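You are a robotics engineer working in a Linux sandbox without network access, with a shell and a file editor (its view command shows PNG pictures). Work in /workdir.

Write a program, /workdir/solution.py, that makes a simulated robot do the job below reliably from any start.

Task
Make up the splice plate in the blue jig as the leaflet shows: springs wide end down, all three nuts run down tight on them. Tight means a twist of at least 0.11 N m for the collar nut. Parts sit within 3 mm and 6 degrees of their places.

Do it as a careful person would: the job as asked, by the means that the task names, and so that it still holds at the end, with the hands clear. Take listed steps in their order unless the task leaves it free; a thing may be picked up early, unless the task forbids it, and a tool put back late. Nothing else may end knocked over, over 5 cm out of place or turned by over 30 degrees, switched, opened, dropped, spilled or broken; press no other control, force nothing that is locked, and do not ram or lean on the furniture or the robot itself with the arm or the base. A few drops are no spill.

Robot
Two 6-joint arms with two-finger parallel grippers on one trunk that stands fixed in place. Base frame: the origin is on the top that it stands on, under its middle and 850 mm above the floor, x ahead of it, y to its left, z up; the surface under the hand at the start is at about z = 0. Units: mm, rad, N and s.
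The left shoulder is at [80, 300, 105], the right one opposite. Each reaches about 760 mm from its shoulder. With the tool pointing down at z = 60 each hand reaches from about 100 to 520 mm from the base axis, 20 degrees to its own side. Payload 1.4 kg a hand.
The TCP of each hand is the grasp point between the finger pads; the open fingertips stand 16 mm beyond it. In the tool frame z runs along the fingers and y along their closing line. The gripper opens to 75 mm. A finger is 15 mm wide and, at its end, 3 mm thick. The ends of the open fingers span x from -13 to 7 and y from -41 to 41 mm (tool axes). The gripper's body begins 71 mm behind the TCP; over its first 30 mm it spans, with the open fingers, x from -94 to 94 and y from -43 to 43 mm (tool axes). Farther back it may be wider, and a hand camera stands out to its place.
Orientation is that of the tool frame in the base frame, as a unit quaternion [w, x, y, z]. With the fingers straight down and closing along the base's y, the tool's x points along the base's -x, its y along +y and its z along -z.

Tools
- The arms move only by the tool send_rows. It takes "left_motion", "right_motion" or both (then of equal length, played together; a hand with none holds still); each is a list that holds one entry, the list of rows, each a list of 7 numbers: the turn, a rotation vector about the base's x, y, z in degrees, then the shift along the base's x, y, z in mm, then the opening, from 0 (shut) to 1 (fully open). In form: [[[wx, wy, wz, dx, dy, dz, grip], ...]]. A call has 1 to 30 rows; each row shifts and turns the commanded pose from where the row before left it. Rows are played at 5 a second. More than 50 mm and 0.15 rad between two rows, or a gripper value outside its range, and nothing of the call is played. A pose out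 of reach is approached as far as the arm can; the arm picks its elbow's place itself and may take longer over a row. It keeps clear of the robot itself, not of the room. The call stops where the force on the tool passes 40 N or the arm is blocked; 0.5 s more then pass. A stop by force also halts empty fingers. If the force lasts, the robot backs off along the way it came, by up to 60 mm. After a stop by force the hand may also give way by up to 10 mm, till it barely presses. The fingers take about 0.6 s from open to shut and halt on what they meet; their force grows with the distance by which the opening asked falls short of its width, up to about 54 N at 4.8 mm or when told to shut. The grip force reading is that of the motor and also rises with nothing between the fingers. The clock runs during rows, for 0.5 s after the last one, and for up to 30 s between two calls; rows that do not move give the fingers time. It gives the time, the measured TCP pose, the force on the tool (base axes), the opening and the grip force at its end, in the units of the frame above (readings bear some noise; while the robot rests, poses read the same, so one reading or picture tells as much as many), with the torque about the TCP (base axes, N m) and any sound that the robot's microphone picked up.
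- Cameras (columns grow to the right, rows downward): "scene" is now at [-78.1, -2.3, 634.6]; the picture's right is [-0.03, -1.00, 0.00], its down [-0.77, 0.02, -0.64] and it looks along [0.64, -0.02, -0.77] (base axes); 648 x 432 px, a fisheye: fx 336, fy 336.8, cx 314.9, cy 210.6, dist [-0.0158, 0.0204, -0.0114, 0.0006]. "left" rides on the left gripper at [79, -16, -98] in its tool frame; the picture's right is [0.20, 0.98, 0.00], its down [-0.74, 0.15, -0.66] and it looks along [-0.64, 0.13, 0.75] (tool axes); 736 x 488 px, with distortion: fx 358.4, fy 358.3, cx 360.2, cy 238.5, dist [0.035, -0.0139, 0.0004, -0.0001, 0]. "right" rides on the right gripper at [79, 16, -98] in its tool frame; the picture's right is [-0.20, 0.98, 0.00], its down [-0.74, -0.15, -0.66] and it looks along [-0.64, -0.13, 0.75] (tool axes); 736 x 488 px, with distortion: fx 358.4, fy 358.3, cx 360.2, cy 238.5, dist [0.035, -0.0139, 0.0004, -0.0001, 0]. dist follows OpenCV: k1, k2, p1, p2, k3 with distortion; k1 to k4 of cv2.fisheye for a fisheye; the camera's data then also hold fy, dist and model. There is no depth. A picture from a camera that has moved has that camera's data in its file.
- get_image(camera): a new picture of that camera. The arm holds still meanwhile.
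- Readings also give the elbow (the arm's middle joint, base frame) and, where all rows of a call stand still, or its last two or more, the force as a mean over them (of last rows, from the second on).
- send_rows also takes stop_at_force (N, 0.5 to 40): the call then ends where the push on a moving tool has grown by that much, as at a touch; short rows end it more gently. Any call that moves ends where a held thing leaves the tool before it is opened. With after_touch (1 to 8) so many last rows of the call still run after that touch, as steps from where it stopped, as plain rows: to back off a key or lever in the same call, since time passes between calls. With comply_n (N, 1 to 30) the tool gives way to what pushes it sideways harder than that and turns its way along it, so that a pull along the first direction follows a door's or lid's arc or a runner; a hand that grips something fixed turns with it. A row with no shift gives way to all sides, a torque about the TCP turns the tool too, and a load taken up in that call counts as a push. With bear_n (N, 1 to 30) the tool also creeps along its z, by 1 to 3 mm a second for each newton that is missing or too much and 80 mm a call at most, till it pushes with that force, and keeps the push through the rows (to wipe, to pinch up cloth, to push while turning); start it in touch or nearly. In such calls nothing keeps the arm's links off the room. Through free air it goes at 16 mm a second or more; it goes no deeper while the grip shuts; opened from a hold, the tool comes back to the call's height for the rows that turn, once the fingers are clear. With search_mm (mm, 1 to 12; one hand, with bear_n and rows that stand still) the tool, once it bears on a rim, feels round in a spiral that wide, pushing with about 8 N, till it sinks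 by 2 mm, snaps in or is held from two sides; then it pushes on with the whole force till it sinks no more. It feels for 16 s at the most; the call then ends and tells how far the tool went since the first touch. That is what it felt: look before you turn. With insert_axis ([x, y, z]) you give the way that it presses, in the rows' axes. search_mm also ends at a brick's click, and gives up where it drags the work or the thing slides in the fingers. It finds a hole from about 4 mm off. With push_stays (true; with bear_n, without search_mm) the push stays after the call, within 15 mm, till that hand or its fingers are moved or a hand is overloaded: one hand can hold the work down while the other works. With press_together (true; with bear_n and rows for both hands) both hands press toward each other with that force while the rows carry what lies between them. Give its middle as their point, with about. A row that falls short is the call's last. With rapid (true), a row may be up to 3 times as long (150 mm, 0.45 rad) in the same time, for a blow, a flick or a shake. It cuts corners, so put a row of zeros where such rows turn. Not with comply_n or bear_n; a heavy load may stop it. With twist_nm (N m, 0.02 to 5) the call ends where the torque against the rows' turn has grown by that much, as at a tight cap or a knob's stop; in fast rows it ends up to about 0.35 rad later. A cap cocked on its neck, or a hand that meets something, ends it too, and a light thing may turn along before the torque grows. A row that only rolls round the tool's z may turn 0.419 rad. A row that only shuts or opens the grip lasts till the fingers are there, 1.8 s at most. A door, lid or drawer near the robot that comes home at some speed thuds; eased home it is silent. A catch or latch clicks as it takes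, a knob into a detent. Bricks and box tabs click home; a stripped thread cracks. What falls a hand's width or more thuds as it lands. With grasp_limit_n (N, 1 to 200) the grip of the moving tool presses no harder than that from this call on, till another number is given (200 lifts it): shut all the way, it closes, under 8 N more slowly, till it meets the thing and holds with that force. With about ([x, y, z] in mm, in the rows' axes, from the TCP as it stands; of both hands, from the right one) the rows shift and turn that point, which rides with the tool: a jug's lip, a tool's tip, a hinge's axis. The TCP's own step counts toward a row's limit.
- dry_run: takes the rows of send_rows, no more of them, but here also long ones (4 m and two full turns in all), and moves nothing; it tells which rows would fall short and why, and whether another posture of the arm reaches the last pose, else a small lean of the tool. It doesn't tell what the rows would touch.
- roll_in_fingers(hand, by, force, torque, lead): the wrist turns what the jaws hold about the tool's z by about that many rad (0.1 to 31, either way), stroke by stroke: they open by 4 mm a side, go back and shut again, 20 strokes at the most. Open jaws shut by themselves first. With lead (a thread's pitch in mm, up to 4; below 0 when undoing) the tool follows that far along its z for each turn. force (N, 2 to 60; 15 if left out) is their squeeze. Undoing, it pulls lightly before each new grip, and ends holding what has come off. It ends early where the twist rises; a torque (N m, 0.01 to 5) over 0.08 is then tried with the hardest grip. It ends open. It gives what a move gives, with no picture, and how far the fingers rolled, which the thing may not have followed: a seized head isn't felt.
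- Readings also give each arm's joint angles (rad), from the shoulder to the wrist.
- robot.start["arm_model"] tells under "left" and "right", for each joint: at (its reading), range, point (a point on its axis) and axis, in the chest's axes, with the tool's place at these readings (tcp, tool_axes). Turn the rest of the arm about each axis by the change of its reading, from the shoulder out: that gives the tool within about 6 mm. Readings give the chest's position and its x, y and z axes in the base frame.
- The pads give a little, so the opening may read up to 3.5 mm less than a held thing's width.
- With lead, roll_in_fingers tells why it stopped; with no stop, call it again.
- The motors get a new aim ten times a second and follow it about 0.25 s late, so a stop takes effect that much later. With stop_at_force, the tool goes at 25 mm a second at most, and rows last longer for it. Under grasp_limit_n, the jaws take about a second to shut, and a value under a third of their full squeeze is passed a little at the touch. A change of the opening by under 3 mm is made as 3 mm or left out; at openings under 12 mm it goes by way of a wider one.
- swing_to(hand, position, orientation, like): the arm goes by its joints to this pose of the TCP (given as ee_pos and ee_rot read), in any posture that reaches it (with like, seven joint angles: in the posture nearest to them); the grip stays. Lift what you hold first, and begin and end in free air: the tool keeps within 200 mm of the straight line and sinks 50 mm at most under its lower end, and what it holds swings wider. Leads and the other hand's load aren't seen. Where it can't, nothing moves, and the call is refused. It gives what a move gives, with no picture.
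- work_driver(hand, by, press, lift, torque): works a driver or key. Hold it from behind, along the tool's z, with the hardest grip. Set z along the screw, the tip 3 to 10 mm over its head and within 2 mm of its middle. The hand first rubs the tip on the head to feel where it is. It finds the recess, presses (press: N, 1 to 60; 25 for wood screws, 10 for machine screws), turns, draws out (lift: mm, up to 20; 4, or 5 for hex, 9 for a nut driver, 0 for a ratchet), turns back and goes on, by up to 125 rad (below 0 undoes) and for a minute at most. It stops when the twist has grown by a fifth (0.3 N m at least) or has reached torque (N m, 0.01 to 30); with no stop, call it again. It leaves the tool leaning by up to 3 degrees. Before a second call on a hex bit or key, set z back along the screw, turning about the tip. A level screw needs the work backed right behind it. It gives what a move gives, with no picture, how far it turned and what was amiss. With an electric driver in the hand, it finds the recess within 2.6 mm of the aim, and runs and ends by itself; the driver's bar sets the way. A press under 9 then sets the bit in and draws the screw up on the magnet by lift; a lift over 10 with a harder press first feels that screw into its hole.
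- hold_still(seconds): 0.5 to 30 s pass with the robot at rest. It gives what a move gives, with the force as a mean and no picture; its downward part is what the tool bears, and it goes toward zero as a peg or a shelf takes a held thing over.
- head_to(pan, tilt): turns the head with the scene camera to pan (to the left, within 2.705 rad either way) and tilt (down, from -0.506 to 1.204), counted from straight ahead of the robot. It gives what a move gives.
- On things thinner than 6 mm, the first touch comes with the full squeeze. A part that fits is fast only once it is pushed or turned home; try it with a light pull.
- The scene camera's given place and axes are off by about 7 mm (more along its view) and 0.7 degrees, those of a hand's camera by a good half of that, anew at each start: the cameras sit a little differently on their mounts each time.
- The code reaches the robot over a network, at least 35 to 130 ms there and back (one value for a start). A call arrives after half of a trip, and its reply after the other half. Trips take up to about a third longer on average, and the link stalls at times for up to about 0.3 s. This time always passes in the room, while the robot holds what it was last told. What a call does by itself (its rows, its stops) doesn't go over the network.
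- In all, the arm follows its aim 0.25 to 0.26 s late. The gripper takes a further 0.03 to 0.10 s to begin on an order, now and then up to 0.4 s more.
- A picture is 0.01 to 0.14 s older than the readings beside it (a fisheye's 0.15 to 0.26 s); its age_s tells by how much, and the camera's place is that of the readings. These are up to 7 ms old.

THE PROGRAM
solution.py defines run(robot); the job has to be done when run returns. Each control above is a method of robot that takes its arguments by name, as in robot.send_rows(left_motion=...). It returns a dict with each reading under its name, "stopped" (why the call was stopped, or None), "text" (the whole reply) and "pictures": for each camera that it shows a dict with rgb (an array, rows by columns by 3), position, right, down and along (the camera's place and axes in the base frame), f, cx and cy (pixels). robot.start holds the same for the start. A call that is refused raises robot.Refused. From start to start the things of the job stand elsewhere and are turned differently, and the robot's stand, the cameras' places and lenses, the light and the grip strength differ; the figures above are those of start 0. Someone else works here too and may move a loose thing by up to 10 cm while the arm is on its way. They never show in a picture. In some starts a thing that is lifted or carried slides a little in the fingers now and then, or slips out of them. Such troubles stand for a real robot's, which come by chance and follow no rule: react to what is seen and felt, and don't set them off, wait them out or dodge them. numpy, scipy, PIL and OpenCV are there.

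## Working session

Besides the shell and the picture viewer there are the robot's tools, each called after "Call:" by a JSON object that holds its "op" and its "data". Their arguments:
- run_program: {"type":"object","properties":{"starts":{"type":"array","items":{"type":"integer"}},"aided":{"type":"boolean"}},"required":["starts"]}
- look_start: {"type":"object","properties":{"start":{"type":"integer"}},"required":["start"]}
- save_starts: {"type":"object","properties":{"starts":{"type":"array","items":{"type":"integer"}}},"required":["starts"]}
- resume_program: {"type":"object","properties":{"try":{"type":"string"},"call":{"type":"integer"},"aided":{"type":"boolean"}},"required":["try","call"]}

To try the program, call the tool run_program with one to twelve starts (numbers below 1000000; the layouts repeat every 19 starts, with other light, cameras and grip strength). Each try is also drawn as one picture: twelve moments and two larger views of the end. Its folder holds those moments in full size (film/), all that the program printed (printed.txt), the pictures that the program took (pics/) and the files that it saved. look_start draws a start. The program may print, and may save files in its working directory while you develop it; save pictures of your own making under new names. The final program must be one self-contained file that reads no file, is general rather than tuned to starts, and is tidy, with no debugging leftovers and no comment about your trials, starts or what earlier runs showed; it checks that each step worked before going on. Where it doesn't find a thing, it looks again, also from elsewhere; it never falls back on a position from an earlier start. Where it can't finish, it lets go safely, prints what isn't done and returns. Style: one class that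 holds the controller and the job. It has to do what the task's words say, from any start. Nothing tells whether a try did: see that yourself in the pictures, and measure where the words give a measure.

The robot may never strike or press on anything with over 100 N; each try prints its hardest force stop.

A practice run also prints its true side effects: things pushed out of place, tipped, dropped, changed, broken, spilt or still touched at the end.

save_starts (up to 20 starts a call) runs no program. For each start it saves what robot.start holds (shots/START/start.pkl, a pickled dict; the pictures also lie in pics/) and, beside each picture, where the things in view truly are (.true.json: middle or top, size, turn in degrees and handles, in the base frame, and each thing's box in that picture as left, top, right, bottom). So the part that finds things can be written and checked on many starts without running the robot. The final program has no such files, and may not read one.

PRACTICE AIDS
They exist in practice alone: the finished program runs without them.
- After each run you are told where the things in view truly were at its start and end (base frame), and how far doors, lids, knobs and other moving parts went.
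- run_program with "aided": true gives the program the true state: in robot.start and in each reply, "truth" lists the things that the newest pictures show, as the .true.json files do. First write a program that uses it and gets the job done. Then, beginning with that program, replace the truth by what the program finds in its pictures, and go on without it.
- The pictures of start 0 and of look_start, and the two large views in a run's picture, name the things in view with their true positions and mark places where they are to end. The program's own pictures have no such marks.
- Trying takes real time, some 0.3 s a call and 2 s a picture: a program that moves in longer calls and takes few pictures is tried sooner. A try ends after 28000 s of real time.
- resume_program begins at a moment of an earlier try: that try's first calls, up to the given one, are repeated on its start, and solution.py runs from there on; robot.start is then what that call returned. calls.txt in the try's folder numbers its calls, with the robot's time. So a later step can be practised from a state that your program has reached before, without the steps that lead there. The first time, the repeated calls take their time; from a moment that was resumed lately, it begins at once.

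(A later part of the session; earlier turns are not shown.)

```bash
cd /workdir && cat src/80_nuts.py src/85_job.py dev/devjob.py dev/e7.py dev/build.sh
```

```text
    # ------------------------------------------------------------------------- running nuts down

    def stroke_limits(self, arm, place):
        """The highest and the lowest yaw of the tool between which the arm can turn a nut at a place."""
        spot = np.array([0, place, BOLT_TOP + 15])
        yaws = bearing(spot - self.base_of(arm)) + np.arange(-140, 141, 2)
        runs = groupby(yaws, lambda yaw: self.strain(arm, pose_of(spot, pointing(yaw))) < np.inf)
        longest = max((list(run) for free, run in runs if free), key=len)
        return longest[-1] - 2, longest[0] + 2

    def check_nut(self, view, nut, place):
        """Measures a nut on its bolt."""
        poses = [pose_of((0, place, nut.pose[2, 3] + rise), rotation)
                 for rotation, rise in product(NUT.attitudes[0], (-1.5, 1.5))]
        fit = best_fit(view, NUT, poses, shift_grid(2.5, 0.7), (1, 1, 2, 0.7, 0.7, 15))
        if fit.match < FAINT:
            raise RuntimeError('the nut is no longer on its bolt')
        nut.pose = shifted(fit.pose, EZ * (nut.pose[2, 3] - fit.pose[2, 3]) / 3)

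    def regrip(self, arm, nut, place, yaw, highest, squeeze):
        """Opens the fingers, goes back from a yaw as far as the arm can, and grips the nut's flats at a new yaw."""
        def over(heading):
            flats = NUT.holds[0]
            return pose_of(apply(nut.pose, EZ * flats.level) + EZ * (FINGER_TIP - flats.bite + 1), pointing(heading))

        def on_flats(heading):
            return min(highest, heading - wrapped(heading - bearing(nut.pose[:3, 0]), NUT.repeat))

        self.set_opening(arm, 36)
        start = on_flats(highest - 18)
        self.roll(arm, over(yaw), start - yaw, 16)
        self.check_nut(self.look(arm), nut, place)
        start = on_flats(start)
        for _ in range(2):
            self.settle(arm, over(start), 1.0, 3)
            self.set_opening(arm, 0, grasp_limit_n=squeeze)
            excess = self.opening(arm) - NUT.holds[0].width
            if abs(excess) < 3.5:
                return start
            # The fingers have met the flange below the flats, or the bolt above them.
            nut.pose = shifted(nut.pose, EZ * 2.5 * np.sign(excess))
            self.set_opening(arm, 36)
        raise RuntimeError('the fingers closed badly on the nut')

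    def run_down(self, arm, place):
        """Screws the held nut down, stroke by stroke, until it is down and resists a slow turn as well."""
        def yaw_near(expected):
            return expected + wrapped(bearing(-self.tool(arm)[:3, 0]) - expected)

        highest, lowest_yaw = self.stroke_limits(arm, place)
        nut, arm.held = arm.held, None
        nut.pose = self.tool(arm) @ nut.pose
        self.lost_at = nut.pose[:3, 3]
        yaw, run, stalls = yaw_near((highest + lowest_yaw) / 2), 0.0, 0
        for _ in range(24):
            degrees = max(lowest_yaw - yaw, -60 if stalls else -360)
            sink = -degrees / 360 * THREAD_LEAD + (1.5 if 0 < run < 700 else 0)
            ran = self.roll(arm, self.tool(arm), degrees, 4 if stalls else 16, sink, twist_nm=TIGHT)
            turned, stalls = yaw_near(yaw + degrees / 2) - yaw, 0 if ran else stalls + 1
            nut.pose, run = nudged(nut.pose, np.r_[0, 0, turned / 360 * THREAD_LEAD, 0, 0, turned]), run - turned
            if stalls >= 2 and (run > 1500 or nut.pose[2, 3] < NUT_DOWN + 3):
                self.withdraw(arm)
                self.lost_at = None
                return nut
            yaw = self.regrip(arm, nut, place, yaw + turned, highest, 40 if stalls else 15)
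        raise RuntimeError('the nut does not run down')

    # ----------------------------------------------------------------------------------- the job

    def next_part(self, kind, place):
        """The loose part to go on with: one that is at the place already, else the most promising."""
        def candidates():
            return [thing for thing in self.loose if thing.kind is kind]

        def away(thing):
            return np.linalg.norm(thing.pose[:2, 3] - (0, place)) > 25

        if self.lost_at is not None:
            lost_at, self.lost_at = self.lost_at, None
            if np.linalg.norm(lost_at[:2] - (0, place)) < 60:
                seen = self.inspect_place(kind, place)
                if seen.match > FAIR:
                    self.loose.append(seen)
            self.unseen = dict.fromkeys(SWINGS, LOOKOUTS[np.linalg.norm(LOOKOUTS - lost_at, axis=1).argsort()])
            self.search([kind], FAIR, near=lost_at)
        if not any(promising(thing) for thing in candidates()):
            self.search([kind], FAINT)
        if not candidates():
            raise RuntimeError(f'no {kind.name} was found')
        return min(candidates(), key=lambda thing: (away(thing), thing.failures, thing.match < FAIR, -thing.pose[1, 3]))

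    def attempt(self, kind, place):
        """Moves one part of a kind toward its place; tells whether it now sits there."""
        thing, leeway = self.next_part(kind, place), 0.35 * self.touch_ups
        if not sits(thing, place, leeway):
            entered = has_entered(thing, place)
            thing.failures, self.touch_ups = thing.failures + 1, self.touch_ups + entered
            move = self.approach(thing, place)
            arm, entered = move.grip.arm, has_entered(thing, place)
            self.take(thing, move.grip)
            if not move.direct:
                arm.held.failures = min(0, arm.held.failures - 2)
                self.lift(arm)
                self.lay_down(arm, move.goals_for)
                return False
            if not entered:
                self.lift(arm)
                self.enter(arm, place)
            if kind is NUT:
                thing = self.run_down(arm, place)
            else:
                (self.lower_washer if kind is WASHER else self.lower)(arm, place)
                thing = self.release(arm, place)
                if not sits(thing, place, leeway):
                    return False
        thing.place = place
        self.loose = [other for other in self.loose if not clash(thing, other)]
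        self.fitted.append(thing)
        return True

    def recover(self, place):
        """After trouble, sets down what a hand still holds and draws the hands up."""
        for arm in self.arms:
            if arm.held:
                kind = arm.held.kind
                self.glide(arm, self.lifted(arm, self.tool(arm)), 8)
                spots = [] if kind is PLATE else self.relay_spots(SimpleNamespace(kind=kind, pose=arm.held.home), place)
                self.lay_down(arm, partial(self.lay_goals, kind, tilts=kind.rights_from, spots=spots))
            elif not arm.parked and self.tool(arm)[2, 3] < TRAVEL_HEIGHT + 10:
                self.withdraw(arm, 12 if arm.grip == 0 else 0)

    def fit(self, kind, place):
        """Gets one part to its place, in spite of troubles on the way."""
        trouble, self.tried, self.touch_ups = None, [], 0
        self.unseen = dict.fromkeys(SWINGS, LOOKOUTS)
        for _ in range(20):
            try:
                if trouble:
                    self.recover(place)
                trouble = None
                if self.attempt(kind, place):
                    return
            except self.troubles as error:
                trouble = error
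        raise RuntimeError(trouble or f'the {kind.name} does not come to sit at its place')

    def stand_clear(self):
        """Leaves both hands empty and away from the work."""
        with suppress(*self.troubles):
            self.recover(0.0)
        for arm in self.arms:
            with suppress(*self.troubles):
                if arm.held:
                    self.advance(arm, shifted(self.tool(arm), -EZ * self.tool(arm)[2, 3]))
                    self.let_go(arm)
                self.park(arm)

    def work(self):
        """Does the whole job, and says how it ended."""
        try:
            self.find_jig()
            for arm in self.arms:
                self.calibrate(arm)
            if not self.working():
                raise RuntimeError('neither hand camera finds the jig')
            self.search(STEPS, FAIR, swings=[0])
            for kind in STEPS:
                for place in POCKETS if kind.count > 1 else [0.0]:
                    self.fit(kind, place)
        except self.troubles as error:
            print(f'Stopped, as {error}.')
        self.stand_clear()
        undone = [(kind, kind.count - sum(thing.kind is kind for thing in self.fitted)) for kind in STEPS]
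        if any(count for _, count in undone):
            print('Not fitted:', ', '.join(f'{count} x {kind.name}' for kind, count in undone if count))
        else:
            print('The splice plate is made up and its three nuts are tight.')


def run(robot):
    SpliceJob(robot).work()


# ======================================================================= development harness only
import pickle, time, traceback, os, sys
np.set_printoptions(linewidth=200, suppress=True, precision=2)
KINDS = {'bare bolt': BOLT, 'splice plate': PLATE, 'dished washer': WASHER, 'cone spring': SPRING, 'collar nut': NUT}
TNAME = {k.name: n for n, k in KINDS.items()}
JIGS={0:(280,100),1:(280,100),2:(280,0),3:(280,100),4:(230,50),5:(280,500),6:(230,150),7:(280,50),8:(230,100),9:(280,150),10:(280,100),11:(280,150),12:(230,100),13:(230,0),14:(230,200),15:(230,50),16:(280,150),17:(280,100),18:(280,200)}
START = int(os.getcwd().split('start')[-1].split('_')[0]); J = np.array([*JIGS[START % 19], 0.])
class Cap(Exception): pass
CAP = 2500
class Logged:
    def __init__(s, robot):
        s._r = robot; s.start = robot.start; s.Refused = robot.Refused; s.log = []; s.views = []
        s.tr = robot.start.get('truth'); s.n = 0
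    def __getattr__(s, name):
        f = getattr(s._r, name)
        def call(**k):
            try: o = f(**k)
            except s.Refused as e:
                say('   REFUSED', s.n, name, str(e)[:300])
                if name != 'send_rows': raise
                o = f(**k, rapid=True)
            s.n += 1
            if o.get('time_s', 0) > CAP: raise Cap()
            e = {a: b for a, b in o.items() if a != 'pictures'}
            if o.get('truth'): s.tr = o['truth']
            s.log.append((name, s.n, k, e, 0))
            if 'reach' in o['text'] or 'at its end' in o['text']: say('   SHORT', s.n, [l for l in o['text'].split('\n') if 'reach' in l or 'its end' in l][0][:150])
            if 'ound' in o['text'].replace('round', '').replace('found', ''): say('   SOUND', s.n, [l for l in o['text'].split('\n') if 'ound' in l][0][:150])
            if o.get('stopped'): say('   STOP', s.n, name, o['stopped'])
            return o
        return call
    def save(s): pickle.dump(s.log, open('log.pkl', 'wb')); pickle.dump(s.views, open('views.pkl', 'wb'))
LOGF = open('dev.txt', 'w')
def say(*a): print(*a, file=LOGF, flush=True)
def brief(job, arm, tag=''):
    r = job.reading; t = job.tool(arm)
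    say(f"{job.robot.n:4d} t={r['time_s']:.0f} {tag:14s}", arm.side[0], t[:3, 3].round(1), (-t[:2, 2] * 57.3).round(1), 'yaw %.0f' % bearing(-t[:3, 0]), 'F', r[arm.side + '_wrist_force'], 'w', r[arm.side + '_width'], r[arm.side + '_gripper_force'])
class Pk(pickle.Pickler):
    def persistent_id(s, o): return o.name if any(o is k for k in KINDS.values()) else None
class Un(pickle.Unpickler):
    def persistent_load(s, n): return KINDS[TNAME[n]]
def checkpoint(job, tag):
    job.reading = job.robot.hold_still(seconds=0.5)
    Pk(open(f'ck_{tag}.pkl', 'wb')).dump({k: v for k, v in job.__dict__.items() if k not in ('robot', 'troubles')}); say('CHECKPOINT', tag, job.robot.n); job.robot.save()
def restore(R, path):
    job = Dev.__new__(Dev); job.__dict__.update(Un(open(path, 'rb')).load()); job.robot = R; job.troubles = (RuntimeError, ValueError, cv2.error, R.Refused); job.reading = R.start; return job
def note(job): say('    ', [l for l in job.reading['text'].split('\n') if not l.startswith(('left_', 'right_', 'time_s', 'chest', 'head', 'truth'))])
def vs(job, kind, pose):
    c = middle(kind, pose); T = [t for t in job.robot.tr or [] if t['name'] == TNAME[kind.name]]
    o = f"{kind.name} {c.round(1)} lean {lean_of(pose):.1f} yaw {bearing(pose[:3, 0]):.0f}"
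    if T:
        t = min(T, key=lambda t: np.linalg.norm(t['centre'] - J - c)); o += f" | true {t['centre'] - J} tilt {t['tilt']} yaw {t['yaw']}"
    return o
def truths(job, near=None):
    return [(t['name'].split()[1], (t['centre'] - J).astype(int).tolist(), t['tilt'], int(t['yaw'])) for t in job.robot.tr or [] if t['name'] in KINDS and (near is None or np.abs(t['centre'] - J - [0, near, 0])[:2].max() < 30)]
class Dev(SpliceJob):
    def stamp(self): return f"{self.robot.n:4d} t{self.reading['time_s']:.0f}"
    def look(self, arm):
        t1 = self.tool(arm); v = super().look(arm); R = self.robot
        R.views.append(dict(n=R.n, side=arm.side, pose=v.pose, tool=v.tool, opening=v.opening, anchored=v.anchored, truth=R.tr, mount=arm.mount,
                            held=arm.held and (arm.held.kind.name, arm.held.pose), fitted=[(t.kind.name, t.pose) for t in self.fitted],
                            loose=[(t.kind.name, t.pose) for t in self.loose], tag=sys._getframe(1).f_code.co_name, jump=step_between(t1, v.tool)))
        v.n = R.n; v.jump = step_between(t1, v.tool)
        return v
    def calibrate(self, arm): super().calibrate(arm); say(self.stamp(), 'calibrated', arm.side, arm.calibrated)
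    def note(self, thing):
        super().note(thing)
        if any(t is thing for t in self.loose): say(self.stamp(), ' note %.2f' % thing.match, vs(self, thing.kind, thing.pose))
    def search(self, *a, **k):
        say(self.stamp(), 'search', self.lost_at, [k.name for k in self.missing(a[1])]); super().search(*a, **k); say(self.stamp(), 'searched; missing', [k.name for k in self.missing(a[1])])
    def locate(self, view, thing, *a, **k):
        super().locate(view, thing, *a, **k); say(self.stamp(), ' locate %.2f' % thing.match, vs(self, thing.kind, thing.pose))
    def forget(self, thing): say(self.stamp(), ' FORGET %.2f' % thing.match, vs(self, thing.kind, thing.pose)); super().forget(thing)
    def check_load(self, view, *a, **k):
        h = view.arm.held; b = h.pose; super().check_load(view, *a, **k)
        say(self.stamp(), ' load %.2f' % h.match, 'd', step_between(b, h.pose).round(0), vs(self, h.kind, view.tool @ h.pose), 'jump', view.jump[:3].round(1))
    def check_bolt(self, view, place):
        b = [t for t in self.fitted if t.place == place][0]; p = b.pose; o = super().check_bolt(view, place); say(self.stamp(), ' bolt', p is not b.pose, vs(self, BOLT, b.pose)); return o
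    def wriggle(self, arm):
        z = self.underside(arm); super().wriggle(arm); say(self.stamp(), ' WRIGGLE %.1f -> %.1f' % (z, self.underside(arm)))
    def check_seat(self, view, kind, place):
        o = super().check_seat(view, kind, place); say(self.stamp(), ' seat %.2f' % o.match, o.kind and vs(self, kind, o.pose)); return o
    def check_nut(self, view, nut, place):
        b = nut.pose; super().check_nut(view, nut, place); say(self.stamp(), ' nut dz %.1f dyaw %.0f' % (nut.pose[2, 3] - b[2, 3], wrapped(bearing(nut.pose[:3, 0]) - bearing(b[:3, 0]), 60)), vs(self, NUT, nut.pose))
    def roll(self, arm, start, degrees, *a, **k):
        o = super().roll(arm, start, degrees, *a, **k); r = self.reading
        if degrees < 0: say(self.stamp(), ' roll %.0f' % degrees, o, 'tool', self.tool(arm)[:3, 3].round(1), 'w', r[arm.side + '_width'], 'F', r[arm.side + '_wrist_force'], 'Tz', r[arm.side + '_wrist_torque'][2])
        return o
    def advance(self, arm, goal, *a, **k):
        n = self.robot.n; o = super().advance(arm, goal, *a, **k); say(self.stamp(), f' adv {self.robot.n - n} short {o:.1f} miss', step_between(goal, self.tool(arm))[:3].round(1), 'F', self.reading[arm.side + '_wrist_force']); return o
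    def plan(self, thing, place):
        m = super().plan(thing, place); g = m and m.grip
        say(self.stamp(), ' plan', thing.kind.name, place, g and (g.arm.side, 'lean', g.lean, 'lvl', g.hold.level, 'bite', g.hold.bite, 'open', g.opening, 'give', g.give, 'direct' if m.direct else 'relay')); return m
    def take(self, thing, grip):
        try: super().take(thing, grip)
        finally: say(self.stamp(), ' width', self.opening(grip.arm))
    def let_go(self, arm):
        o = super().let_go(arm); say(self.stamp(), ' let go', vs(self, o.kind, o.pose)); return o
    def attempt(self, kind, place):
        say(self.stamp(), 'ATTEMPT', kind.name, place, 'cpu %.0f' % time.process_time())
        try: return super().attempt(kind, place)
        except Exception as e: say(self.stamp(), 'TROUBLE', repr(e), [f.name for f in traceback.extract_tb(e.__traceback__)][1:]); raise
    def recover(self, place):
        try: return super().recover(place)
        except Exception as e: say(self.stamp(), 'TROUBLE in recover', repr(e)); raise
    def fit(self, kind, place):
        if any(t.kind is kind and t.place == place for t in self.fitted): return
        checkpoint(self, f'{kind.name}{place:.0f}'); super().fit(kind, place); say(self.stamp(), 'FITTED', kind.name, place, truths(self, place))
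def run(robot):
    R = Logged(robot); job = restore(R, RESUME) if RESUME else Dev(R)
    try: main(R, job)
    except Exception as e: say(traceback.format_exc()); print('EXC', repr(e))
    say('END', job.stamp(), 'cpu %.0f' % time.process_time(), truths(job)); R.save()
RESUME = None
def main(R, job):
    job.work(); R.get_image(camera='scene')
#!/bin/bash
# build.sh [experiment file]: concatenates src (+ experiment) into solution.py
cd /workdir
cat src/*.py > /tmp/sol.py
if [ -n "$1" ]; then cat dev/devjob.py "$1" >> /tmp/sol.py; fi
python -c "import ast;ast.parse(open('/tmp/sol.py').read())" && cp /tmp/sol.py solution.py && wc -l solution.py
```

```bash
cd /workdir/dev && export OMP_NUM_THREADS=1 OPENBLAS_NUM_THREADS=1; cat drift.py; python drift.py ../runs/015_start5[789] ../runs/015_start73 ../runs/015_start75 | cut -c1-220
```

```text
# drift.py run : history of the offsets of parts near their seats (truth), with the program's phase
import pickle,sys,numpy as np,re
JIGS={0:(280,100),1:(280,100),2:(280,0),3:(280,100),4:(230,50),5:(280,500),6:(230,150),7:(280,50),8:(230,100),9:(280,150),10:(280,100),11:(280,150),12:(230,100),13:(230,0),14:(230,200),15:(230,50),16:(280,150),17:(280,100),18:(280,200)}
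Z={'splice plate':40,'dished washer':44,'cone spring':57}
def hist(run):
    J=np.array([*JIGS[int(run.split('start')[1])%19],0]); H={}
    ph=[(int(l.split()[0]),l.split()[3][0]+l.split()[4][:-2]) for l in open(f'/workdir/runs/{run}/dev.txt') if 'ATTEMPT' in l]
    for name,n,k,e,_ in pickle.load(open(f'/workdir/runs/{run}/log.pkl','rb')):
        for t in e.get('truth',[]):
            if t['name'] in Z:
                c=np.array(t['centre'])-J; p=0 if 'plate' in t['name'] else int(round(c[1]/100))*100
                if abs(c[2]-Z[t['name']])<=1 and abs(c[0])<8 and abs(c[1]-p)<9 and abs(p)<=100:
                    h=H.setdefault((t['name'].split()[1],p),[]); o=(int(c[0]),int(c[1]-p))
                    if not h or h[-1][2]!=o: h.append((n,[q for m,q in ph if m<=n][-1],o))
    return H
if __name__=='__main__':
  for run in sys.argv[1:]:
    run=run.split('/')[-1]; print('==',run)
    for k,h in hist(run).items():
        if max(np.hypot(*x[2]) for x in h[-3:])>2.3: print('  ',k,' '.join('%d%s%s'%(n,p,str(o).replace(' ','')) for n,p,o in h[-9:]))
== 015_start57
== 015_start58
   ('plate', 0) 706n100(0,-4) 766n100(-1,-4) 820n0(0,-4) 827n0(0,-3) 842n0(0,-4) 937n-100(0,-3) 975n-100(0,-4) 987n-100(0,-3) 988n-100(0,-4)
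   ('washer', 100) 765n100(0,-3) 766n100(1,-3) 823n0(0,-3) 827n0(1,-2) 842n0(1,-3) 937n-100(1,-2) 975n-100(1,-3) 987n-100(1,-2) 988n-100(1,-3)
   ('washer', 0) 431w0(2,-2) 516s100(1,-2) 519s100(2,-2) 766n100(1,-2) 820n0(2,-1) 842n0(2,-2) 937n-100(2,-1)
   ('spring', 100) 514s100(-1,2) 518s100(-2,2) 519s100(-1,2) 642s-100(-2,2) 644s-100(-1,2) 647s-100(-2,2) 648s-100(-1,2) 672s-100(-2,2) 674s-100(-1,2)
   ('spring', 0) 842n0(2,-2) 843n0(1,-2) 848n0(2,-2) 849n0(1,-2) 855n0(2,-2) 856n0(1,-2) 863n0(2,-2) 864n0(1,-2) 937n-100(1,-1)
   ('spring', -100) 820n0(2,0) 821n0(3,0) 823n0(2,0) 842n0(3,0) 843n0(2,0) 844n0(2,-1) 848n0(3,-1) 849n0(2,-1) 937n-100(2,0)
== 015_start59
   ('washer', 100) 373w100(1,-2) 650n100(0,-2) 652n100(1,-2) 653n100(0,-2) 660n100(1,-2) 687n100(1,-3) 776n0(1,-2) 790n0(1,-3)
== 015_start73
   ('spring', -100) 585s-100(1,0) 586s-100(2,2) 601s-100(2,1) 608s-100(0,-2) 612s-100(0,-1) 613s-100(1,1) 711n100(2,0) 896n-100(1,-3) 1239n-100(1,-4)
== 015_start75
   ('washer', 100) 325w100(-2,0) 327w100(-2,-1) 328w100(2,-2) 493s100(1,-2) 503s100(0,-2) 507s100(1,-2) 510s100(0,-3) 555s0(1,-3) 556s0(0,-3)
```

```bash
cd /workdir/dev && cat lib.py lg.sh tr.py cmd.py zoom.py seatview.py seatstat.py relstat.py | cut -c1-260
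```

```text
import glob,pickle,json,sys,os
sys.path.insert(0,'/workdir/dev')
from mont import mont
_src=''.join(open(_f).read() for _f in sorted(glob.glob('/workdir/src/*.py'))); open('/tmp/_src.py','w').write(_src); exec(compile(_src,'/tmp/_src.py','exec'))
def qm(q): return Rotation.from_quat([q[1],q[2],q[3],q[0]]).as_matrix()
def loadpic(f):
    d=json.load(open(f+'.json')); d['rgb']=cv2.imread(f+'.png')[...,::-1]; return d
def frames(run):
    L=pickle.load(open(run+'/log.pkl','rb')); fs=sorted(glob.glob(run+'/pics/*.png'),key=lambda f:int(os.path.basename(f).split('_')[0])); fs=[f[:-4] for f in fs if '/000_' not in f]
    j=0;out=[];last=None
    for n,t,k,e,dt in L:
        if n=='get_image': out.append((fs[j],k['camera'],last,t)); j+=1
        elif 'left_ee_pos' in e: last=e
    return out
def overlay(view,edges,k=3,box=None,color=(0,0,255),pad=15,size=None):
    im=np.clip(np.exp(view.log)-25,0,255); im=(255*(im/255)**.75).astype(np.uint8)[...,::-1]
    uv=project(view,edges[:,:3]) if len(edges) else np.zeros((0,2))
    if box is None:
        c=(uv.min(0)+uv.max(0))/2; r=(uv.max(0)-uv.min(0)).max()/2+pad; box=[*(c-r),*(c+r)]
    if size: k=size/(box[2]-box[0])
    M=np.array([[k,0,-box[0]*k],[0,k,-box[1]*k]],float)
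    o=cv2.warpAffine(np.ascontiguousarray(im),M,(int(round((box[2]-box[0])*k)),int(round((box[3]-box[1])*k))),flags=cv2.INTER_CUBIC)
    for p in uv:
        if abs(p).max()<2000: cv2.circle(o,tuple(((p-box[:2])*k*16).astype(int)),14,color,-1,cv2.LINE_AA,4)
    return o
np.set_printoptions(linewidth=200,suppress=True,precision=2)
KINDS={'bare bolt':BOLT,'splice plate':PLATE,'dished washer':WASHER,'cone spring':SPRING,'collar nut':NUT}
BYNAME={k.name:k for k in KINDS.values()}
def recs(run):
    V=pickle.load(open(run+'/views.pkl','rb')); fs=sorted([f[:-4] for f in glob.glob(run+'/pics/*.png') if '/000_' not in f],key=lambda f:int(os.path.basename(f).split('_')[0]))
    L=[i for n,i,k,e,dt in pickle.load(open(run+'/log.pkl','rb')) if n=='get_image']; m=dict(zip(L,fs[len(fs)-len(L):]))
    for v in V: v['file']=m[v['n']]
    return V
def loadview(r):
    v=make_view(loadpic(r['file']),r['mount']); SpliceJob.mask_gripper(v,r['opening']); v.pose=r['pose']; v.tool=r['tool']; v.opening=r['opening']; v.rec=r; v.anchored=r['anchored']; return v
JIGS={0:(280,100),1:(280,100),2:(280,0),3:(280,100),4:(230,50),5:(280,500),6:(230,150),7:(280,50),8:(230,100),9:(280,150),10:(280,100),11:(280,150),12:(230,100),13:(230,0),14:(230,200),15:(230,50),16:(280,150),17:(280,100),18:(280,200)}
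def jig_of(run): return np.array([*JIGS[int(run.rstrip('/').split('start')[-1])%19],0.])
#!/bin/bash
# lg.sh run from to : compact log between call numbers
awk -v a=$2 -v b=$3 '$1+0>=a && $1+0<=b || (/SHORT|STOP|SOUND|REFUSED/ && $2+0>=a && $2+0<=b)' /workdir/runs/$1/dev.txt | sed -e 's/ jump .*//; s/ F \[.*//; s/  */ /g; s/\[ /[/g; s/\.\([] ]\)/\1/g; s/RuntimeError//; s/yaw \(-*[0-9]*\)\.0/yaw \1/; s/'"'"'//g' |
# tr.py run side name n0 n1 : truth of nearest thing of that name to the tool, per call, in read tool frame too
import pickle,sys,numpy as np
from scipy.spatial.transform import Rotation as Ro
np.set_printoptions(linewidth=200,suppress=True,precision=1)
run,side,nm,a,b=sys.argv[1],{'l':'left','r':'right'}[sys.argv[2]],sys.argv[3],int(sys.argv[4]),int(sys.argv[5])
for name,n,k,e,_ in pickle.load(open(f'/workdir/runs/{run}/log.pkl','rb')):
    if a<=n<=b and side+'_ee_pos' in e:
        p=np.array(e[side+'_ee_pos']); q=e[side+'_ee_rot']; R=Ro.from_quat([*q[1:],q[0]]).as_matrix()
        T=[t for t in e.get('truth',[]) if nm in t['name'] and 'tilt' in t]; t=min(T,key=lambda t:np.linalg.norm(t['centre']-p)) if T else None
        yaw=np.degrees(np.arctan2(-R[1,0],-R[0,0]))
        print(n,'%.0f'%e['time_s'],p,'yaw %.0f'%yaw,'F',np.array(e[side+'_wrist_force']),'w',e[side+'_width'],t and ('| %s tilt %s yaw %.0f rel %s %.0f'%(np.array(t['centre']).astype(int),t['tilt'],t['yaw'],(t['centre']-p)@R,(t['yaw']-yaw+180)%360-180)),e['sto
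# cmd.py run side a b : rows sent and the read motion
import pickle,sys,numpy as np
np.set_printoptions(linewidth=200,suppress=True,precision=1)
run,side,a,b=sys.argv[1],{'l':'left','r':'right'}[sys.argv[2]],int(sys.argv[3]),int(sys.argv[4]); last=None; lag=np.zeros(3)
for name,n,k,e,_ in pickle.load(open(f'/workdir/runs/{run}/log.pkl','rb')):
    if side+'_ee_pos' in e:
        p=np.array(e[side+'_ee_pos']); R=np.array(k.get(side+'_motion',[[[0]*7]])[0])
        if last is not None: lag+=R[:,3:6].sum(0)-(p-last)
        if e['stopped']: lag[:]=0
        if a<=n<=b: print(n,'%.1f'%e['time_s'],len(R),'sent',R[:,3:6].sum(0),'moved',p-last,'cmd-read',lag,'F',np.array(e[side+'_wrist_force']),'w',e[side+'_width'],np.degrees(e[side+'_joint angles']).round(1))
        last=p
# zoom.py run:n[:what] ... : zoomed crops round the held thing / nearest loose thing; top plain, bottom with model
from lib import *
ims=[];ims2=[]
for a in sys.argv[1:]:
    run,n=a.split(':'); run=glob.glob(f'/workdir/runs/*{run}')[-1] if '_' in run else sorted(glob.glob(f'/workdir/runs/*_start{run}'))[-1]
    V=recs(run); i=[r['n'] for r in V].index(int(n)); r=V[i]; v=loadview(r)
    if r['held']: k,p=BYNAME[r['held'][0]],r['tool']@r['held'][1]
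    else:
        k,p=min(r['loose']+r['fitted'],key=lambda t:np.linalg.norm(middle(BYNAME[t[0]],t[1])-apply(r['tool'],[0,0,50]))); k=BYNAME[k]
    E=part_edges(v,k,p); uv=project(v,E[:,:3]); c=(uv.min(0)+uv.max(0))/2; h=(uv.max(0)-uv.min(0)).max()/2+18; b=[*(c-h),*(c+h)]
    ims.append(overlay(v,E[:0],box=b,size=360)); ims2.append(overlay(v,E,box=b,size=360)); cv2.putText(ims[-1],a,(3,13),0,.45,(0,255,255),1)
mont(ims+ims2,cols=len(ims))
# seatview.py kind start:n ... : check_seat replayed, with overlay
from lib import *
def mk(r):
    job=SpliceJob.__new__(SpliceJob); job.fitted=[SimpleNamespace(kind=BYNAME[k],pose=p,place=round(p[1,3]/100)*100) for k,p in r['fitted']]; job.loose=[SimpleNamespace(kind=BYNAME[k],pose=p,match=.8,failures=0) for k,p in r['loose']]
    v=loadview(r); v.arm=SimpleNamespace(held=r['held'] and SimpleNamespace(kind=BYNAME[r['held'][0]],pose=r['held'][1])); return job,v
TN={k.name:n for n,k in KINDS.items()}
def truth(run,r,kind,p):
    return min([t['centre']-jig_of(run) for t in r['truth'] if t['name']==TN[kind.name]],key=lambda c:np.linalg.norm(c-p))
if __name__=='__main__':
  kind=BYNAME[sys.argv[1]]; ims=[];ims2=[]
  for a in sys.argv[2:]:
    s,n=a.split(':'); run=sorted(glob.glob(f'/workdir/runs/*_start{s}'))[-1]; r=[r for r in recs(run) if r['n']==int(n)][0]; job,v=mk(r)
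    place=round(apply(r['tool'],[0,0,60])[1]/100)*100; t=job.check_seat(v,kind,place); print(a,t.match,middle(kind,t.pose),truth(run,r,kind,middle(kind,t.pose)),bearing(t.pose[:3,0]))
    E=part_edges(v,kind,t.pose,job.screen(v.arm,v.tool)); uv=project(v,E[:,:3]); c=(uv.min(0)+uv.max(0))/2; h=(uv.max(0)-uv.min(0)).max()/2+22; b=[*(c-h),*(c+h)]
    ims.append(overlay(v,E[:0],box=b,size=360)); ims2.append(overlay(v,E,box=b,size=360))
  mont(ims+ims2,cols=len(ims))
import re,sys,glob,numpy as np
np.set_printoptions(linewidth=200,suppress=True,precision=2)
num=lambda s:np.array(list(map(float,s.split())))
D={}
for r in sorted(sum([glob.glob(f'/workdir/runs/{a}_*') for a in sys.argv[1:]],[])):
    L=open(r+'/dev.txt').read().split('\n'); side=lean=None
    for i,l in enumerate(L):
        m=re.search(r"plan (\w+) (\S+) \('(\w)', 'lean', (-?\d+)",l)
        if m: side,lean=m[3],int(m[4])
        m=re.search(r'(let go|seat [\d.]+|load [\d.]+ d \[.*?\]) (\w+) \[(.*?)\] lean (\S+).*true \[(.*?)\]',l)
        if m:
            k,b,t=m[2],num(m[3]),num(m[5]); p=round(t[1]/100)*100
            if abs(t[0])<6 and abs(t[1]-p)<6 and t[2]<70 and k in('plate','washer','spring'):
                D.setdefault((k,m[1].split()[0]),[]).append((side=='l',p,*(b-t)[:2],t[0],t[1]-p,b[0],b[1]-p))
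for k,v in sorted(D.items()):
    v=np.array(v,float)
    for s in (1,0):
        w=v[v[:,0]==s]
        if len(w): print(k,'LR'[1-s],len(w),'believed-true',w[:,2:4].mean(0),w[:,2:4].std(0),'| true off',w[:,4:6].mean(0),w[:,4:6].std(0),'| believed off',w[:,6:8].mean(0),w[:,6:8].std(0))
# errors in the tool's axes: held belief at the last look before release, the truth before opening and after, and the seat measure
from lib import *
import re
TN={k.name:n for n,k in KINDS.items()}
num=lambda s:np.array(list(map(float,s.split())))
D={}
for run in sorted(sum([glob.glob(f'/workdir/runs/{a}_*') for a in sys.argv[1:]],[])):
    J=jig_of(run); V={r['n']:r for r in pickle.load(open(run+'/views.pkl','rb'))}; L={x[1]:x for x in pickle.load(open(run+'/log.pkl','rb'))}
    T=open(run+'/dev.txt').read().split('\n')
    for i,l in enumerate(T):
        m=re.search(r'^ *(\d+) .*let go (\w+) \[(.*?)\] lean (\S+).*true \[(.*?)\]',l)
        if m and m[2] in('washer','spring') and 'seat' in T[i+1]:
            n,k,b,t=int(m[1]),m[2],num(m[3]),num(m[5]); p=round(t[1]/100)*100
            if abs(t[0])>6 or abs(t[1]-p)>6 or t[2]>60: continue
            s=num(re.search(r'seat [\d.]+ \w+ \[(.*?)\]',T[i+1])[1]); R=V[n+1]['tool'][:3,:3]; y=unit(R[:2,1]); x=np.array([y[1],-y[0]])*np.sign(R[0,0]*y[1]-R[1,0]*y[0]); A=np.array([x,y])
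            t0=min([q['centre']-J for q in L[n-3][3]['truth'] if q['name']==TN[k]],key=lambda c:np.linalg.norm(c-t))
            P=np.array([0,p]); D.setdefault(k,[]).append(np.r_[A@(b[:2]-P),A@(t0-b)[:2],(t0-b)[2],A@(t-t0)[:2],A@(s-t)[:2],A@(t[:2]-P),int(run[-2:]),n,np.degrees(np.arccos(-R[2,2]))])
for k,v in D.items():
    v=np.array(v); print(k,len(v))
    for nm,sl in (('believed off',slice(0,2)),('true held - believed',slice(2,5)),('release shift',slice(5,7)),('seat measure - true',slice(7,9)),('final',slice(9,11))): print('  ',nm,v[:,sl].mean(0),v[:,sl].std(0))
    print(v[np.hypot(*v[:,9:11].T)>2.6].round(1))
```

```bash
cd /workdir/dev && export OMP_NUM_THREADS=1 OPENBLAS_NUM_THREADS=1; python relstat.py 015; python seatstat.py 015; grep -h "^END" ../runs/015_*/dev.txt | sed 's/), (/ /g; s/'"'"'//g; s/, /,/g' | cut -c1-420
```

```text
washer 43
   believed off [-0.43  0.11] [0.74 0.64]
   true held - believed [ 0.53 -0.24  1.07] [1.51 1.2  2.48]
   release shift [-0.15 -0.11] [0.45 0.37]
   seat measure - true [-0.08 -0.08] [1.5  1.27]
   final [-0.05 -0.24] [1.77 1.23]
[[ -0.    0.4   3.1  -1.1   4.3  -1.   -1.7   0.6   0.6   2.1  -2.4  58.  376.    6.7]
 [ -0.6  -2.   -0.4  -1.    2.    0.    0.    0.2   0.4  -1.   -3.   58.  394.    0.8]
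 [  0.2   0.    1.5   1.4  -0.8   0.9  -0.4  -1.3  -1.6   2.7   1.   58.  433.    2. ]
 [ -1.7   0.3  -0.7  -2.4   0.3   0.    0.    0.7   0.9  -2.4  -2.1  60.  363.    0.1]
 [  0.5  -0.6   6.8   3.4  12.7   0.    0.   -7.6  -6.5   7.3   2.8  74.  508.   10.2]
 [ -1.5  -1.1  -0.5  -0.9   0.7   0.    0.    0.2   0.8  -2.   -2.   75.  333.    1.5]
 [ -2.3   0.6  -0.6   0.1   0.2   0.    0.    1.3  -1.   -2.9   0.7  75.  407.    1. ]]
spring 49
   believed off [-0.18 -0.05] [0.68 0.43]
   true held - believed [-0.22  0.2   1.6 ] [1.53 1.46 2.21]
   release shift [ 0.04 -0.12] [0.27 0.42]
   seat measure - true [0.49 0.14] [1.34 0.64]
   final [-0.37  0.02] [1.62 1.58]
[[  -0.8    0.4   -1.9   -0.8    1.4    0.     0.     1.2    1.3   -2.8   -0.5   58.   571.     2.6]
 [  -0.9   -0.3   -0.9   -1.    -0.8   -0.5   -0.9   -0.3    0.5   -2.3   -2.2   58.   651.     0.9]
 [  -1.3   -0.6   -1.5    1.9    1.2    0.     0.     3.5   -0.9   -2.7    1.2   60.   445.    24.4]
 [   0.3   -0.4   -2.7   -1.1   -1.     0.     0.     0.     0.8   -2.4   -1.4   60.   495.     4.8]
 [   0.1   -1.3    2.5   -0.5    1.     0.     0.    -0.7    0.4    2.6   -1.8   60.   526.     6.2]
 [  -0.2    0.2   -0.3   -1.1    3.8   -0.2   -2.2    1.1    0.7   -0.8   -3.1   60.   579.     0.7]
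 [  -0.3   -0.4    2.3   -2.     1.2    0.     0.    -1.9    0.7    2.    -2.4   64.   457.    24.4]
 [  -1.4   -0.3   -1.5    0.7    1.4    0.     0.     3.2   -0.4   -3.     0.3   68.   540.    19.3]
 [  -0.6    0.6   -2.2   -0.9    1.6    0.     0.     5.3    1.2   -2.8   -0.3   73.   591.     7. ]
 [  -1.6    0.5   -0.7    2.9    8.9    0.     0.     0.8   -0.    -2.3    3.5   74.  1055.     1.2]
 [  -0.7   -0.4   -1.3    4.     1.4    0.     0.     0.9   -0.4   -2.     3.6   74.  1084.     0.8]
 [  -0.1   -0.     2.2    2.1    8.9    0.     0.     1.8   -0.1    2.1    2.1   74.  1113.     2. ]
 [   0.2   -0.1   -2.4    3.6    0.4    0.     0.     1.1   -0.2   -2.2    3.5   74.  1137.     1.5]
 [  -1.8   -0.3    3.9    3.9   -0.3    0.     0.     1.1    0.1    2.1    3.5   74.  1164.    12.9]
 [   0.4    0.6    2.6    2.4    7.9    0.     0.    -0.2    0.2    3.     3.    74.  1197.     0.5]
 [  -0.4    0.2   -2.4    3.     2.2    0.9   -1.1   -0.4   -0.1   -1.9    2.1   74.  1225.     0.8]]
('plate', 'let') R 13 believed-true [0.12 0.57] [0.65 0.9 ] | true off [-0.08 -0.46] [0.47 0.75] | believed off [0.05 0.11] [0.31 0.6 ]
('plate', 'load') R 13 believed-true [0.28 0.65] [0.46 1.1 ] | true off [ 0.08 -0.15] [0.62 1.41] | believed off [0.35 0.5 ] [0.43 1.24]
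('plate', 'seat') R 13 believed-true [ 0.19 -0.34] [0.54 0.62] | true off [-0.08 -0.46] [0.47 0.75] | believed off [ 0.12 -0.8 ] [0.4  0.48]
('spring', 'let') R 49 believed-true [-0.19 -0.17] [1.6  1.45] | true off [0.37 0.24] [1.57 1.61] | believed off [0.18 0.07] [0.56 0.58]
('spring', 'load') R 49 believed-true [-0.07 -0.19] [1.55 1.38] | true off [0.16 0.43] [1.73 1.76] | believed off [0.09 0.24] [1.54 1.47]
('spring', 'seat') R 50 believed-true [-0.52 -0.06] [1.08 1.01] | true off [0.34 0.24] [1.57 1.59] | believed off [-0.18  0.18] [1.58 1.28]
('washer', 'let') R 42 believed-true [-0.11  0.52] [1.19 0.9 ] | true off [ 0.45 -0.38] [1.35 1.09] | believed off [0.34 0.14] [0.66 0.78]
('washer', 'load') R 44 believed-true [0.23 0.45] [1.16 1.43] | true off [ 0.3  -0.27] [1.36 1.25] | believed off [0.52 0.17] [1.15 1.5 ]
('washer', 'seat') R 44 believed-true [-0.18  0.25] [0.84 0.87] | true off [ 0.55 -0.32] [1.39 1.1 ] | believed off [ 0.37 -0.07] [1.41 1.  ]
END  901 t1318 cpu 121 [(plate,[0,0,40],0,90 bolt,[0,0,52],0,88 washer,[0,100,44],0,51 spring,[2,100,57],0,-91 bolt,[0,100,52],0,88 washer,[0,2,44],0,-152 spring,[0,2,57],0,173 bolt,[0,-100,52],0,88 washer,[0,-99,44],0,-62 spring,[0,-99,57],0,-140 nut,[0,100,74],0,-56 nut,[0,0,74],0,101 nut,[0,-100,74],0,-142)]
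END 1002 t1444 cpu 154 [(plate,[0,-4,40],0,90 washer,[1,97,44],0,56 bolt,[0,0,52],0,88 washer,[2,-1,44],0,58 spring,[1,-1,57],0,-144 bolt,[0,-100,52],0,-92 washer,[2,-100,44],0,0 spring,[2,-100,57],0,12 nut,[0,100,74],0,-83 nut,[0,0,74],0,97 nut,[0,-100,74],0,42)]
END  943 t1493 cpu 215 [(plate,[0,-1,40],0,90 washer,[1,97,44],0,-165 spring,[-1,99,57],0,-114 bolt,[0,0,52],0,88 washer,[1,-1,44],0,-13 spring,[1,-2,57],0,17 bolt,[0,-100,52],0,-92 washer,[-1,-100,44],0,-45 spring,[0,-99,57],0,147 nut,[0,100,74],0,-83 nut,[0,0,74],0,161 nut,[0,-100,74],0,160)]
END  963 t1356 cpu 80 [(plate,[0,-1,40],0,90 bolt,[0,-1,52],0,-92 washer,[-1,99,44],0,60 spring,[2,100,57],0,-27 bolt,[0,-100,52],0,88 washer,[2,1,44],0,-121 spring,[-1,0,57],0,88 bolt,[0,99,52],0,88 washer,[2,-101,44],0,-34 spring,[0,-101,57],0,-87 nut,[0,-1,74],0,40 nut,[0,99,74],0,-141 nut,[0,-100,74],0,-21)]
END  924 t1407 cpu 156 [(plate,[0,1,40],0,-90 bolt,[0,0,52],0,-92 washer,[-1,99,44],0,-15 spring,[-1,99,57],0,-27 bolt,[0,-100,52],0,88 washer,[-1,0,44],0,-61 spring,[1,1,57],0,-25 bolt,[0,100,52],0,88 washer,[-2,-100,44],0,-91 spring,[-2,-101,57],0,13 nut,[0,100,74],0,-103 nut,[0,0,74],0,-141 nut,[0,-100,74],0,-142)]
END  862 t1339 cpu 145 [(plate,[0,0,40],0,90 bolt,[0,-100,52],0,88 washer,[1,98,44],0,-30 spring,[-1,100,57],0,170 bolt,[0,100,52],0,88 washer,[1,0,44],0,-105 spring,[1,-2,57],0,16 bolt,[0,0,52],0,88 washer,[1,-100,44],0,-15 spring,[2,-100,57],0,-18 nut,[0,100,74],0,-21 nut,[0,0,74],0,158 nut,[0,-100,74],0,-83)]
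END  943 t1472 cpu 185 [(plate,[-1,0,40],0,90 bolt,[0,100,52],0,-92 washer,[1,101,44],0,60 spring,[0,100,57],0,55 bolt,[0,-100,52],0,88 washer,[0,1,44],0,-110 spring,[1,-1,57],0,36 bolt,[0,0,52],0,-92 washer,[1,-98,44],0,-30 spring,[1,-99,57],0,159 nut,[0,100,74],0,-32 nut,[0,0,74],0,40 nut,[0,-100,74],0,-96)]
END 1061 t1615 cpu 163 [(plate,[0,0,40],0,90 bolt,[0,-101,52],0,-92 washer,[2,98,44],0,59 bolt,[0,-1,52],0,-92 washer,[1,-2,44],0,0 spring,[1,-2,57],0,-51 washer,[1,-100,44],0,-17 spring,[1,-98,57],0,74 nut,[0,99,74],0,159 nut,[0,-1,74],0,-23 nut,[0,-101,74],0,-22)]
END  873 t1305 cpu 89 [(plate,[0,-1,40],0,90 bolt,[0,99,52],0,88 washer,[2,100,44],0,-59 spring,[1,100,57],0,-55 washer,[0,-1,44],0,-60 spring,[1,-1,57],0,0 bolt,[0,-101,52],0,-92 washer,[-1,-101,44],0,-75 spring,[-1,-101,57],0,-15 nut,[0,99,74],0,98 nut,[0,0,74],0,-78 nut,[0,-101,74],0,-83)]
END 1272 t1966 cpu 238 [(plate,[0,-1,40],0,90 bolt,[0,-101,52],0,-92 washer,[2,99,44],0,60 spring,[-2,99,57],0,-167 bolt,[0,-1,52],0,-92 washer,[1,1,44],0,-16 spring,[1,-1,57],0,42 bolt,[0,99,52],0,-92 washer,[2,-99,44],0,25 spring,[1,-104,57],0,-114 nut,[0,99,74],0,-141 nut,[0,-1,74],0,98 nut,[0,-101,74],0,157)]
END 1765 t2499 cpu 249 [(plate,[0,-1,40],0,90 bolt,[0,-100,52],0,89 washer,[-1,100,44],0,60 spring,[-1,101,57],0,-167 bolt,[0,0,52],0,-92 washer,[2,-2,44],0,151 spring,[0,-1,57],0,-52 bolt,[0,100,52],0,89 washer,[2,-99,44],0,-60 spring,[0,-99,57],0,-113 nut,[0,0,74],0,158 nut,[0,100,74],0,38 nut,[0,-100,75],0,-100)]
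END 1105 t1537 cpu 123 [(plate,[0,-2,40],0,90 bolt,[0,99,52],0,-92 washer,[0,97,44],0,-57 spring,[1,98,57],0,-80 bolt,[0,-1,52],0,-92 washer,[0,-102,44],0,33 spring,[1,-1,57],0,151 bolt,[0,-101,52],0,88 washer,[1,0,44],0,-85 spring,[0,-101,57],0,96 nut,[0,99,74],0,-144 nut,[0,-1,74],0,-83 nut,[0,-101,74],0,-21)]
```

```bash
cd /workdir/dev && ./lg.sh 015_start73 880 1130 | cut -c1-200 | head -90
```

```text
 885 t1256 adv 6 short -1.0 miss [0.2 -1.2 -1 ]
 886 t1256 load 0.52 d [0 0 -0 -0 -0 -0] nut [0.3 -99.4 90.2] lean 0.7 yaw 150 | true [0 -100 92] tilt 1 yaw 151
 894 t1262 adv 8 short 3.6 miss [-0.7 -0.8 3.6]
 895 t1265 roll -200 True tool [0.9 -93.1 99.6] w 19.8
 898 t1270 TROUBLE (the nut is no longer on its bolt) [attempt, run_down, regrip, check_nut, check_nut]
 901 t1275 ATTEMPT nut -100.0 cpu 144
 903 t1280 seat 0.31 nut [-2.2 -99.3 73.8] lean 0.0 yaw 27 | true [4 -57 49] tilt 180 yaw 26
 905 t1283 seat 0.23 nut [-1.4 -101 76.5] lean 0.1 yaw 23 | true [4 -57 49] tilt 180 yaw 26
 907 t1288 seat 0.38 nut [0.9 -97.7 73.6] lean 0.1 yaw 14 | true [4 -57 49] tilt 180 yaw 26
 907 t1288 search None [nut]
 909 t1292 note 0.36 nut [-3.4 -55.8 49.1] lean 180.0 yaw -18 | true [4 -57 49] tilt 180 yaw 26
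 915 t1299 note 0.44 nut [2.6 -55.8 49.1] lean 179.5 yaw -34 | true [4 -57 49] tilt 180 yaw 26
 921 t1309 note 0.49 nut [4.8 -56.8 49.3] lean 178.5 yaw -34 | true [4 -57 49] tilt 180 yaw 26
 921 t1309 searched; missing []
 921 t1309 plan nut -100.0 (right, lean, -140, lvl, 0.5, bite, 3.5, open, 45, give, 0.0, relay)
 924 t1321 FORGET 0.49 nut [4.8 -56.8 49.3] lean 178.5 yaw -34 | true [4 -57 49] tilt 180 yaw 26
 924 t1321 TROUBLE (the nut is no longer where it was seen) [attempt, approach, locate, locate]
 927 t1327 ATTEMPT nut -100.0 cpu 155
 929 t1329 seat 0.33 nut [-0.8 -101.5 74 ] lean 0.0 yaw -1 | true [4 -57 49] tilt 180 yaw 26
 932 t1338 seat 0.20 nut [-1.9 -100.8 76.6] lean 0.0 yaw 25 | true [4 -57 49] tilt 180 yaw 26
 934 t1343 seat 0.37 nut [1.2 -97.9 73.7] lean 0.1 yaw 38 | true [4 -57 49] tilt 180 yaw 26
 934 t1343 search None [nut]
 936 t1347 note 0.40 nut [3.4 -55.2 49.1] lean 179.5 yaw -33 | true [4 -57 49] tilt 180 yaw 26
 938 t1350 note 0.52 nut [4.5 -56.4 49.3] lean 178.2 yaw -32 | true [4 -57 49] tilt 180 yaw 26
 938 t1350 searched; missing []
 940 t1354 locate 0.73 nut [4.1 -57.3 49.5] lean 179.8 yaw -5 | true [4 -57 49] tilt 180 yaw 26
 940 t1354 plan nut -100.0 (right, lean, -140, lvl, 0.5, bite, 3.5, open, 45, give, 0.0, relay)
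 943 t1365 locate 0.73 nut [4.6 -58.1 49.5] lean 180.0 yaw -40 | true [4 -57 49] tilt 180 yaw 26
 945 t1368 FORGET 0.73 nut [4.6 -58.1 49.5] lean 180.0 yaw -40 | true [4 -57 49] tilt 180 yaw 26
 945 t1368 width 44.0
 945 t1368 TROUBLE (the nut is no longer where it was seen) [attempt, take, take, locate, locate]
 948 t1374 ATTEMPT nut -100.0 cpu 164
 950 t1376 seat 0.31 nut [-1.1 -101.6 73.9] lean 0.2 yaw 3 | true [4 -57 49] tilt 180 yaw 26
 953 t1385 seat 0.23 nut [0.3 -100.9 74.1] lean 0.0 yaw 31 | true [4 -57 49] tilt 180 yaw 26
 955 t1390 seat 0.35 nut [1.4 -98.3 73.8] lean 0.1 yaw -2 | true [4 -57 49] tilt 180 yaw 26
 955 t1390 search None [nut]
 957 t1394 note 0.35 nut [1.1 -57.1 49.5] lean 0.0 yaw 11 | true [4 -57 49] tilt 180 yaw 26
 959 t1397 note 0.55 nut [4.5 -56.4 49.3] lean 178.1 yaw -33 | true [4 -57 49] tilt 180 yaw 26
 959 t1397 searched; missing []
 961 t1401 locate 0.55 nut [3.6 -57.7 48.8] lean 180.0 yaw -2 | true [4 -57 49] tilt 180 yaw 26
 961 t1401 plan nut -100.0 (right, lean, -140, lvl, 0.5, bite, 3.5, open, 45, give, 0.0, relay)
 965 t1415 locate 0.55 nut [5.6 -55.5 48.7] lean 180.0 yaw -20 | true [4 -57 49] tilt 180 yaw 26
 967 t1418 FORGET 0.55 nut [5.6 -55.5 48.7] lean 180.0 yaw -20 | true [4 -57 49] tilt 180 yaw 26
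 967 t1418 width 44.6
 967 t1418 TROUBLE (the nut is no longer where it was seen) [attempt, take, take, locate, locate]
 970 t1424 ATTEMPT nut -100.0 cpu 172
 973 t1433 seat 0.32 nut [-2 -99.5 74 ] lean 0.1 yaw 34 | true [4 -57 49] tilt 180 yaw 26
 975 t1437 seat 0.21 nut [-0.9 -101.7 76.3] lean 0.0 yaw 22 | true [4 -57 49] tilt 180 yaw 26
 977 t1442 seat 0.37 nut [1.6 -97.7 73.6] lean 0.0 yaw 42 | true [4 -57 49] tilt 180 yaw 26
 977 t1442 search None [nut]
 981 t1448 note 0.52 nut [4.5 -56.2 49.3] lean 178.2 yaw -34 | true [4 -57 49] tilt 180 yaw 26
 989 t1460 note 0.63 nut [4.7 -57.5 49.2] lean 179.0 yaw -35 | true [4 -57 49] tilt 180 yaw 26
 989 t1460 searched; missing []
 991 t1465 locate 0.63 nut [4.2 -57.2 49.3] lean 179.8 yaw -36 | true [4 -57 49] tilt 180 yaw 26
 991 t1465 plan nut -100.0 (right, lean, -140, lvl, 0.5, bite, 3.5, open, 45, give, 0.0, relay)
 994 t1476 FORGET 0.63 nut [4.2 -57.2 49.3] lean 179.8 yaw -36 | true [4 -57 49] tilt 180 yaw 26
 994 t1476 TROUBLE (the nut is no longer where it was seen) [attempt, approach, locate, locate]
 997 t1481 ATTEMPT nut -100.0 cpu 182
 999 t1484 seat 0.31 nut [-1.1 -101.6 73.9] lean 0.1 yaw 4 | true [4 -57 49] tilt 180 yaw 26
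1002 t1492 seat 0.21 nut [0.1 -100.5 73.9] lean 0.1 yaw 35 | true [4 -57 49] tilt 180 yaw 26
1004 t1498 seat 0.36 nut [1.3 -98 73.8] lean 0.0 yaw 12 | true [4 -57 49] tilt 180 yaw 26
1004 t1498 search None [nut]
1008 t1504 note 0.50 nut [4.4 -56.5 49.1] lean 179.9 yaw -33 | true [4 -57 49] tilt 180 yaw 26
1018 t1520 note 0.65 nut [4.7 -57.2 49.2] lean 179.4 yaw -35 | true [4 -57 49] tilt 180 yaw 26
1018 t1520 searched; missing []
1020 t1522 locate 0.76 nut [3.4 -57.3 49.3] lean 179.8 yaw -34 | true [4 -57 49] tilt 180 yaw 26
1020 t1522 plan nut -100.0 (right, lean, -140, lvl, 0.5, bite, 3.5, open, 45, give, 0.0, relay)
1023 t1533 locate 0.76 nut [5.9 -56.4 49.1] lean 180.0 yaw -20 | true [4 -57 49] tilt 180 yaw 26
1025 t1535 FORGET 0.76 nut [5.9 -56.4 49.1] lean 180.0 yaw -20 | true [4 -57 49] tilt 180 yaw 26
1025 t1535 width 44.0
1025 t1535 TROUBLE (the nut is no longer where it was seen) [attempt, take, take, locate, locate]
1028 t1541 ATTEMPT nut -100.0 cpu 194
1031 t1550 seat 0.33 nut [-2.2 -99.4 74 ] lean 0.1 yaw 18 | true [4 -57 49] tilt 180 yaw 26
1033 t1553 seat 0.18 nut [-0.4 -100.6 74 ] lean 0.1 yaw 28 | true [4 -57 49] tilt 180 yaw 26
1035 t1558 seat 0.33 nut [0.6 -98 73.8] lean 0.1 yaw 13 | true [4 -57 49] tilt 180 yaw 26
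1035 t1558 search None [nut]
1037 t1562 note 0.34 nut [0.8 -57.1 49.5] lean 0.0 yaw 10 | true [4 -57 49] tilt 180 yaw 26
1039 t1564 note 0.54 nut [4.5 -56.3 49.3] lean 178.2 yaw -28 | true [4 -57 49] tilt 180 yaw 26
1049 t1580 note 0.65 nut [4.5 -57.1 49.2] lean 179.2 yaw -56 | true [4 -57 49] tilt 180 yaw 26
1049 t1580 searched; missing []
1051 t1586 locate 0.65 nut [3.6 -58.1 48.7] lean 179.9 yaw -22 | true [4 -57 49] tilt 180 yaw 26
1051 t1586 plan nut -100.0 (right, lean, -140, lvl, 0.5, bite, 3.5, open, 45, give, 0.0, relay)
1056 t1603 FORGET 0.65 nut [3.6 -58.1 48.7] lean 179.9 yaw -22 | true [4 -57 49] tilt 180 yaw 26
1056 t1603 TROUBLE (the nut is no longer where it was seen) [attempt, approach, locate, locate]
1059 t1609 ATTEMPT nut -100.0 cpu 207
1063 t1621 seat 0.33 nut [-1.8 -99.6 74.2] lean 0.2 yaw 36 | true [4 -57 49] tilt 180 yaw 26
1065 t1624 seat 0.20 nut [-1.3 -102 76.4] lean 0.1 yaw 30 | true [4 -57 49] tilt 180 yaw 26
1067 t1629 seat 0.35 nut [1.8 -98.1 73.7] lean 0.1 yaw -1 | true [4 -57 49] tilt 180 yaw 26
1067 t1629 search None [nut]
1069 t1633 note 0.37 nut [0.4 -57.4 49.5] lean 0.0 yaw 10 | true [4 -57 49] tilt 180 yaw 26
```

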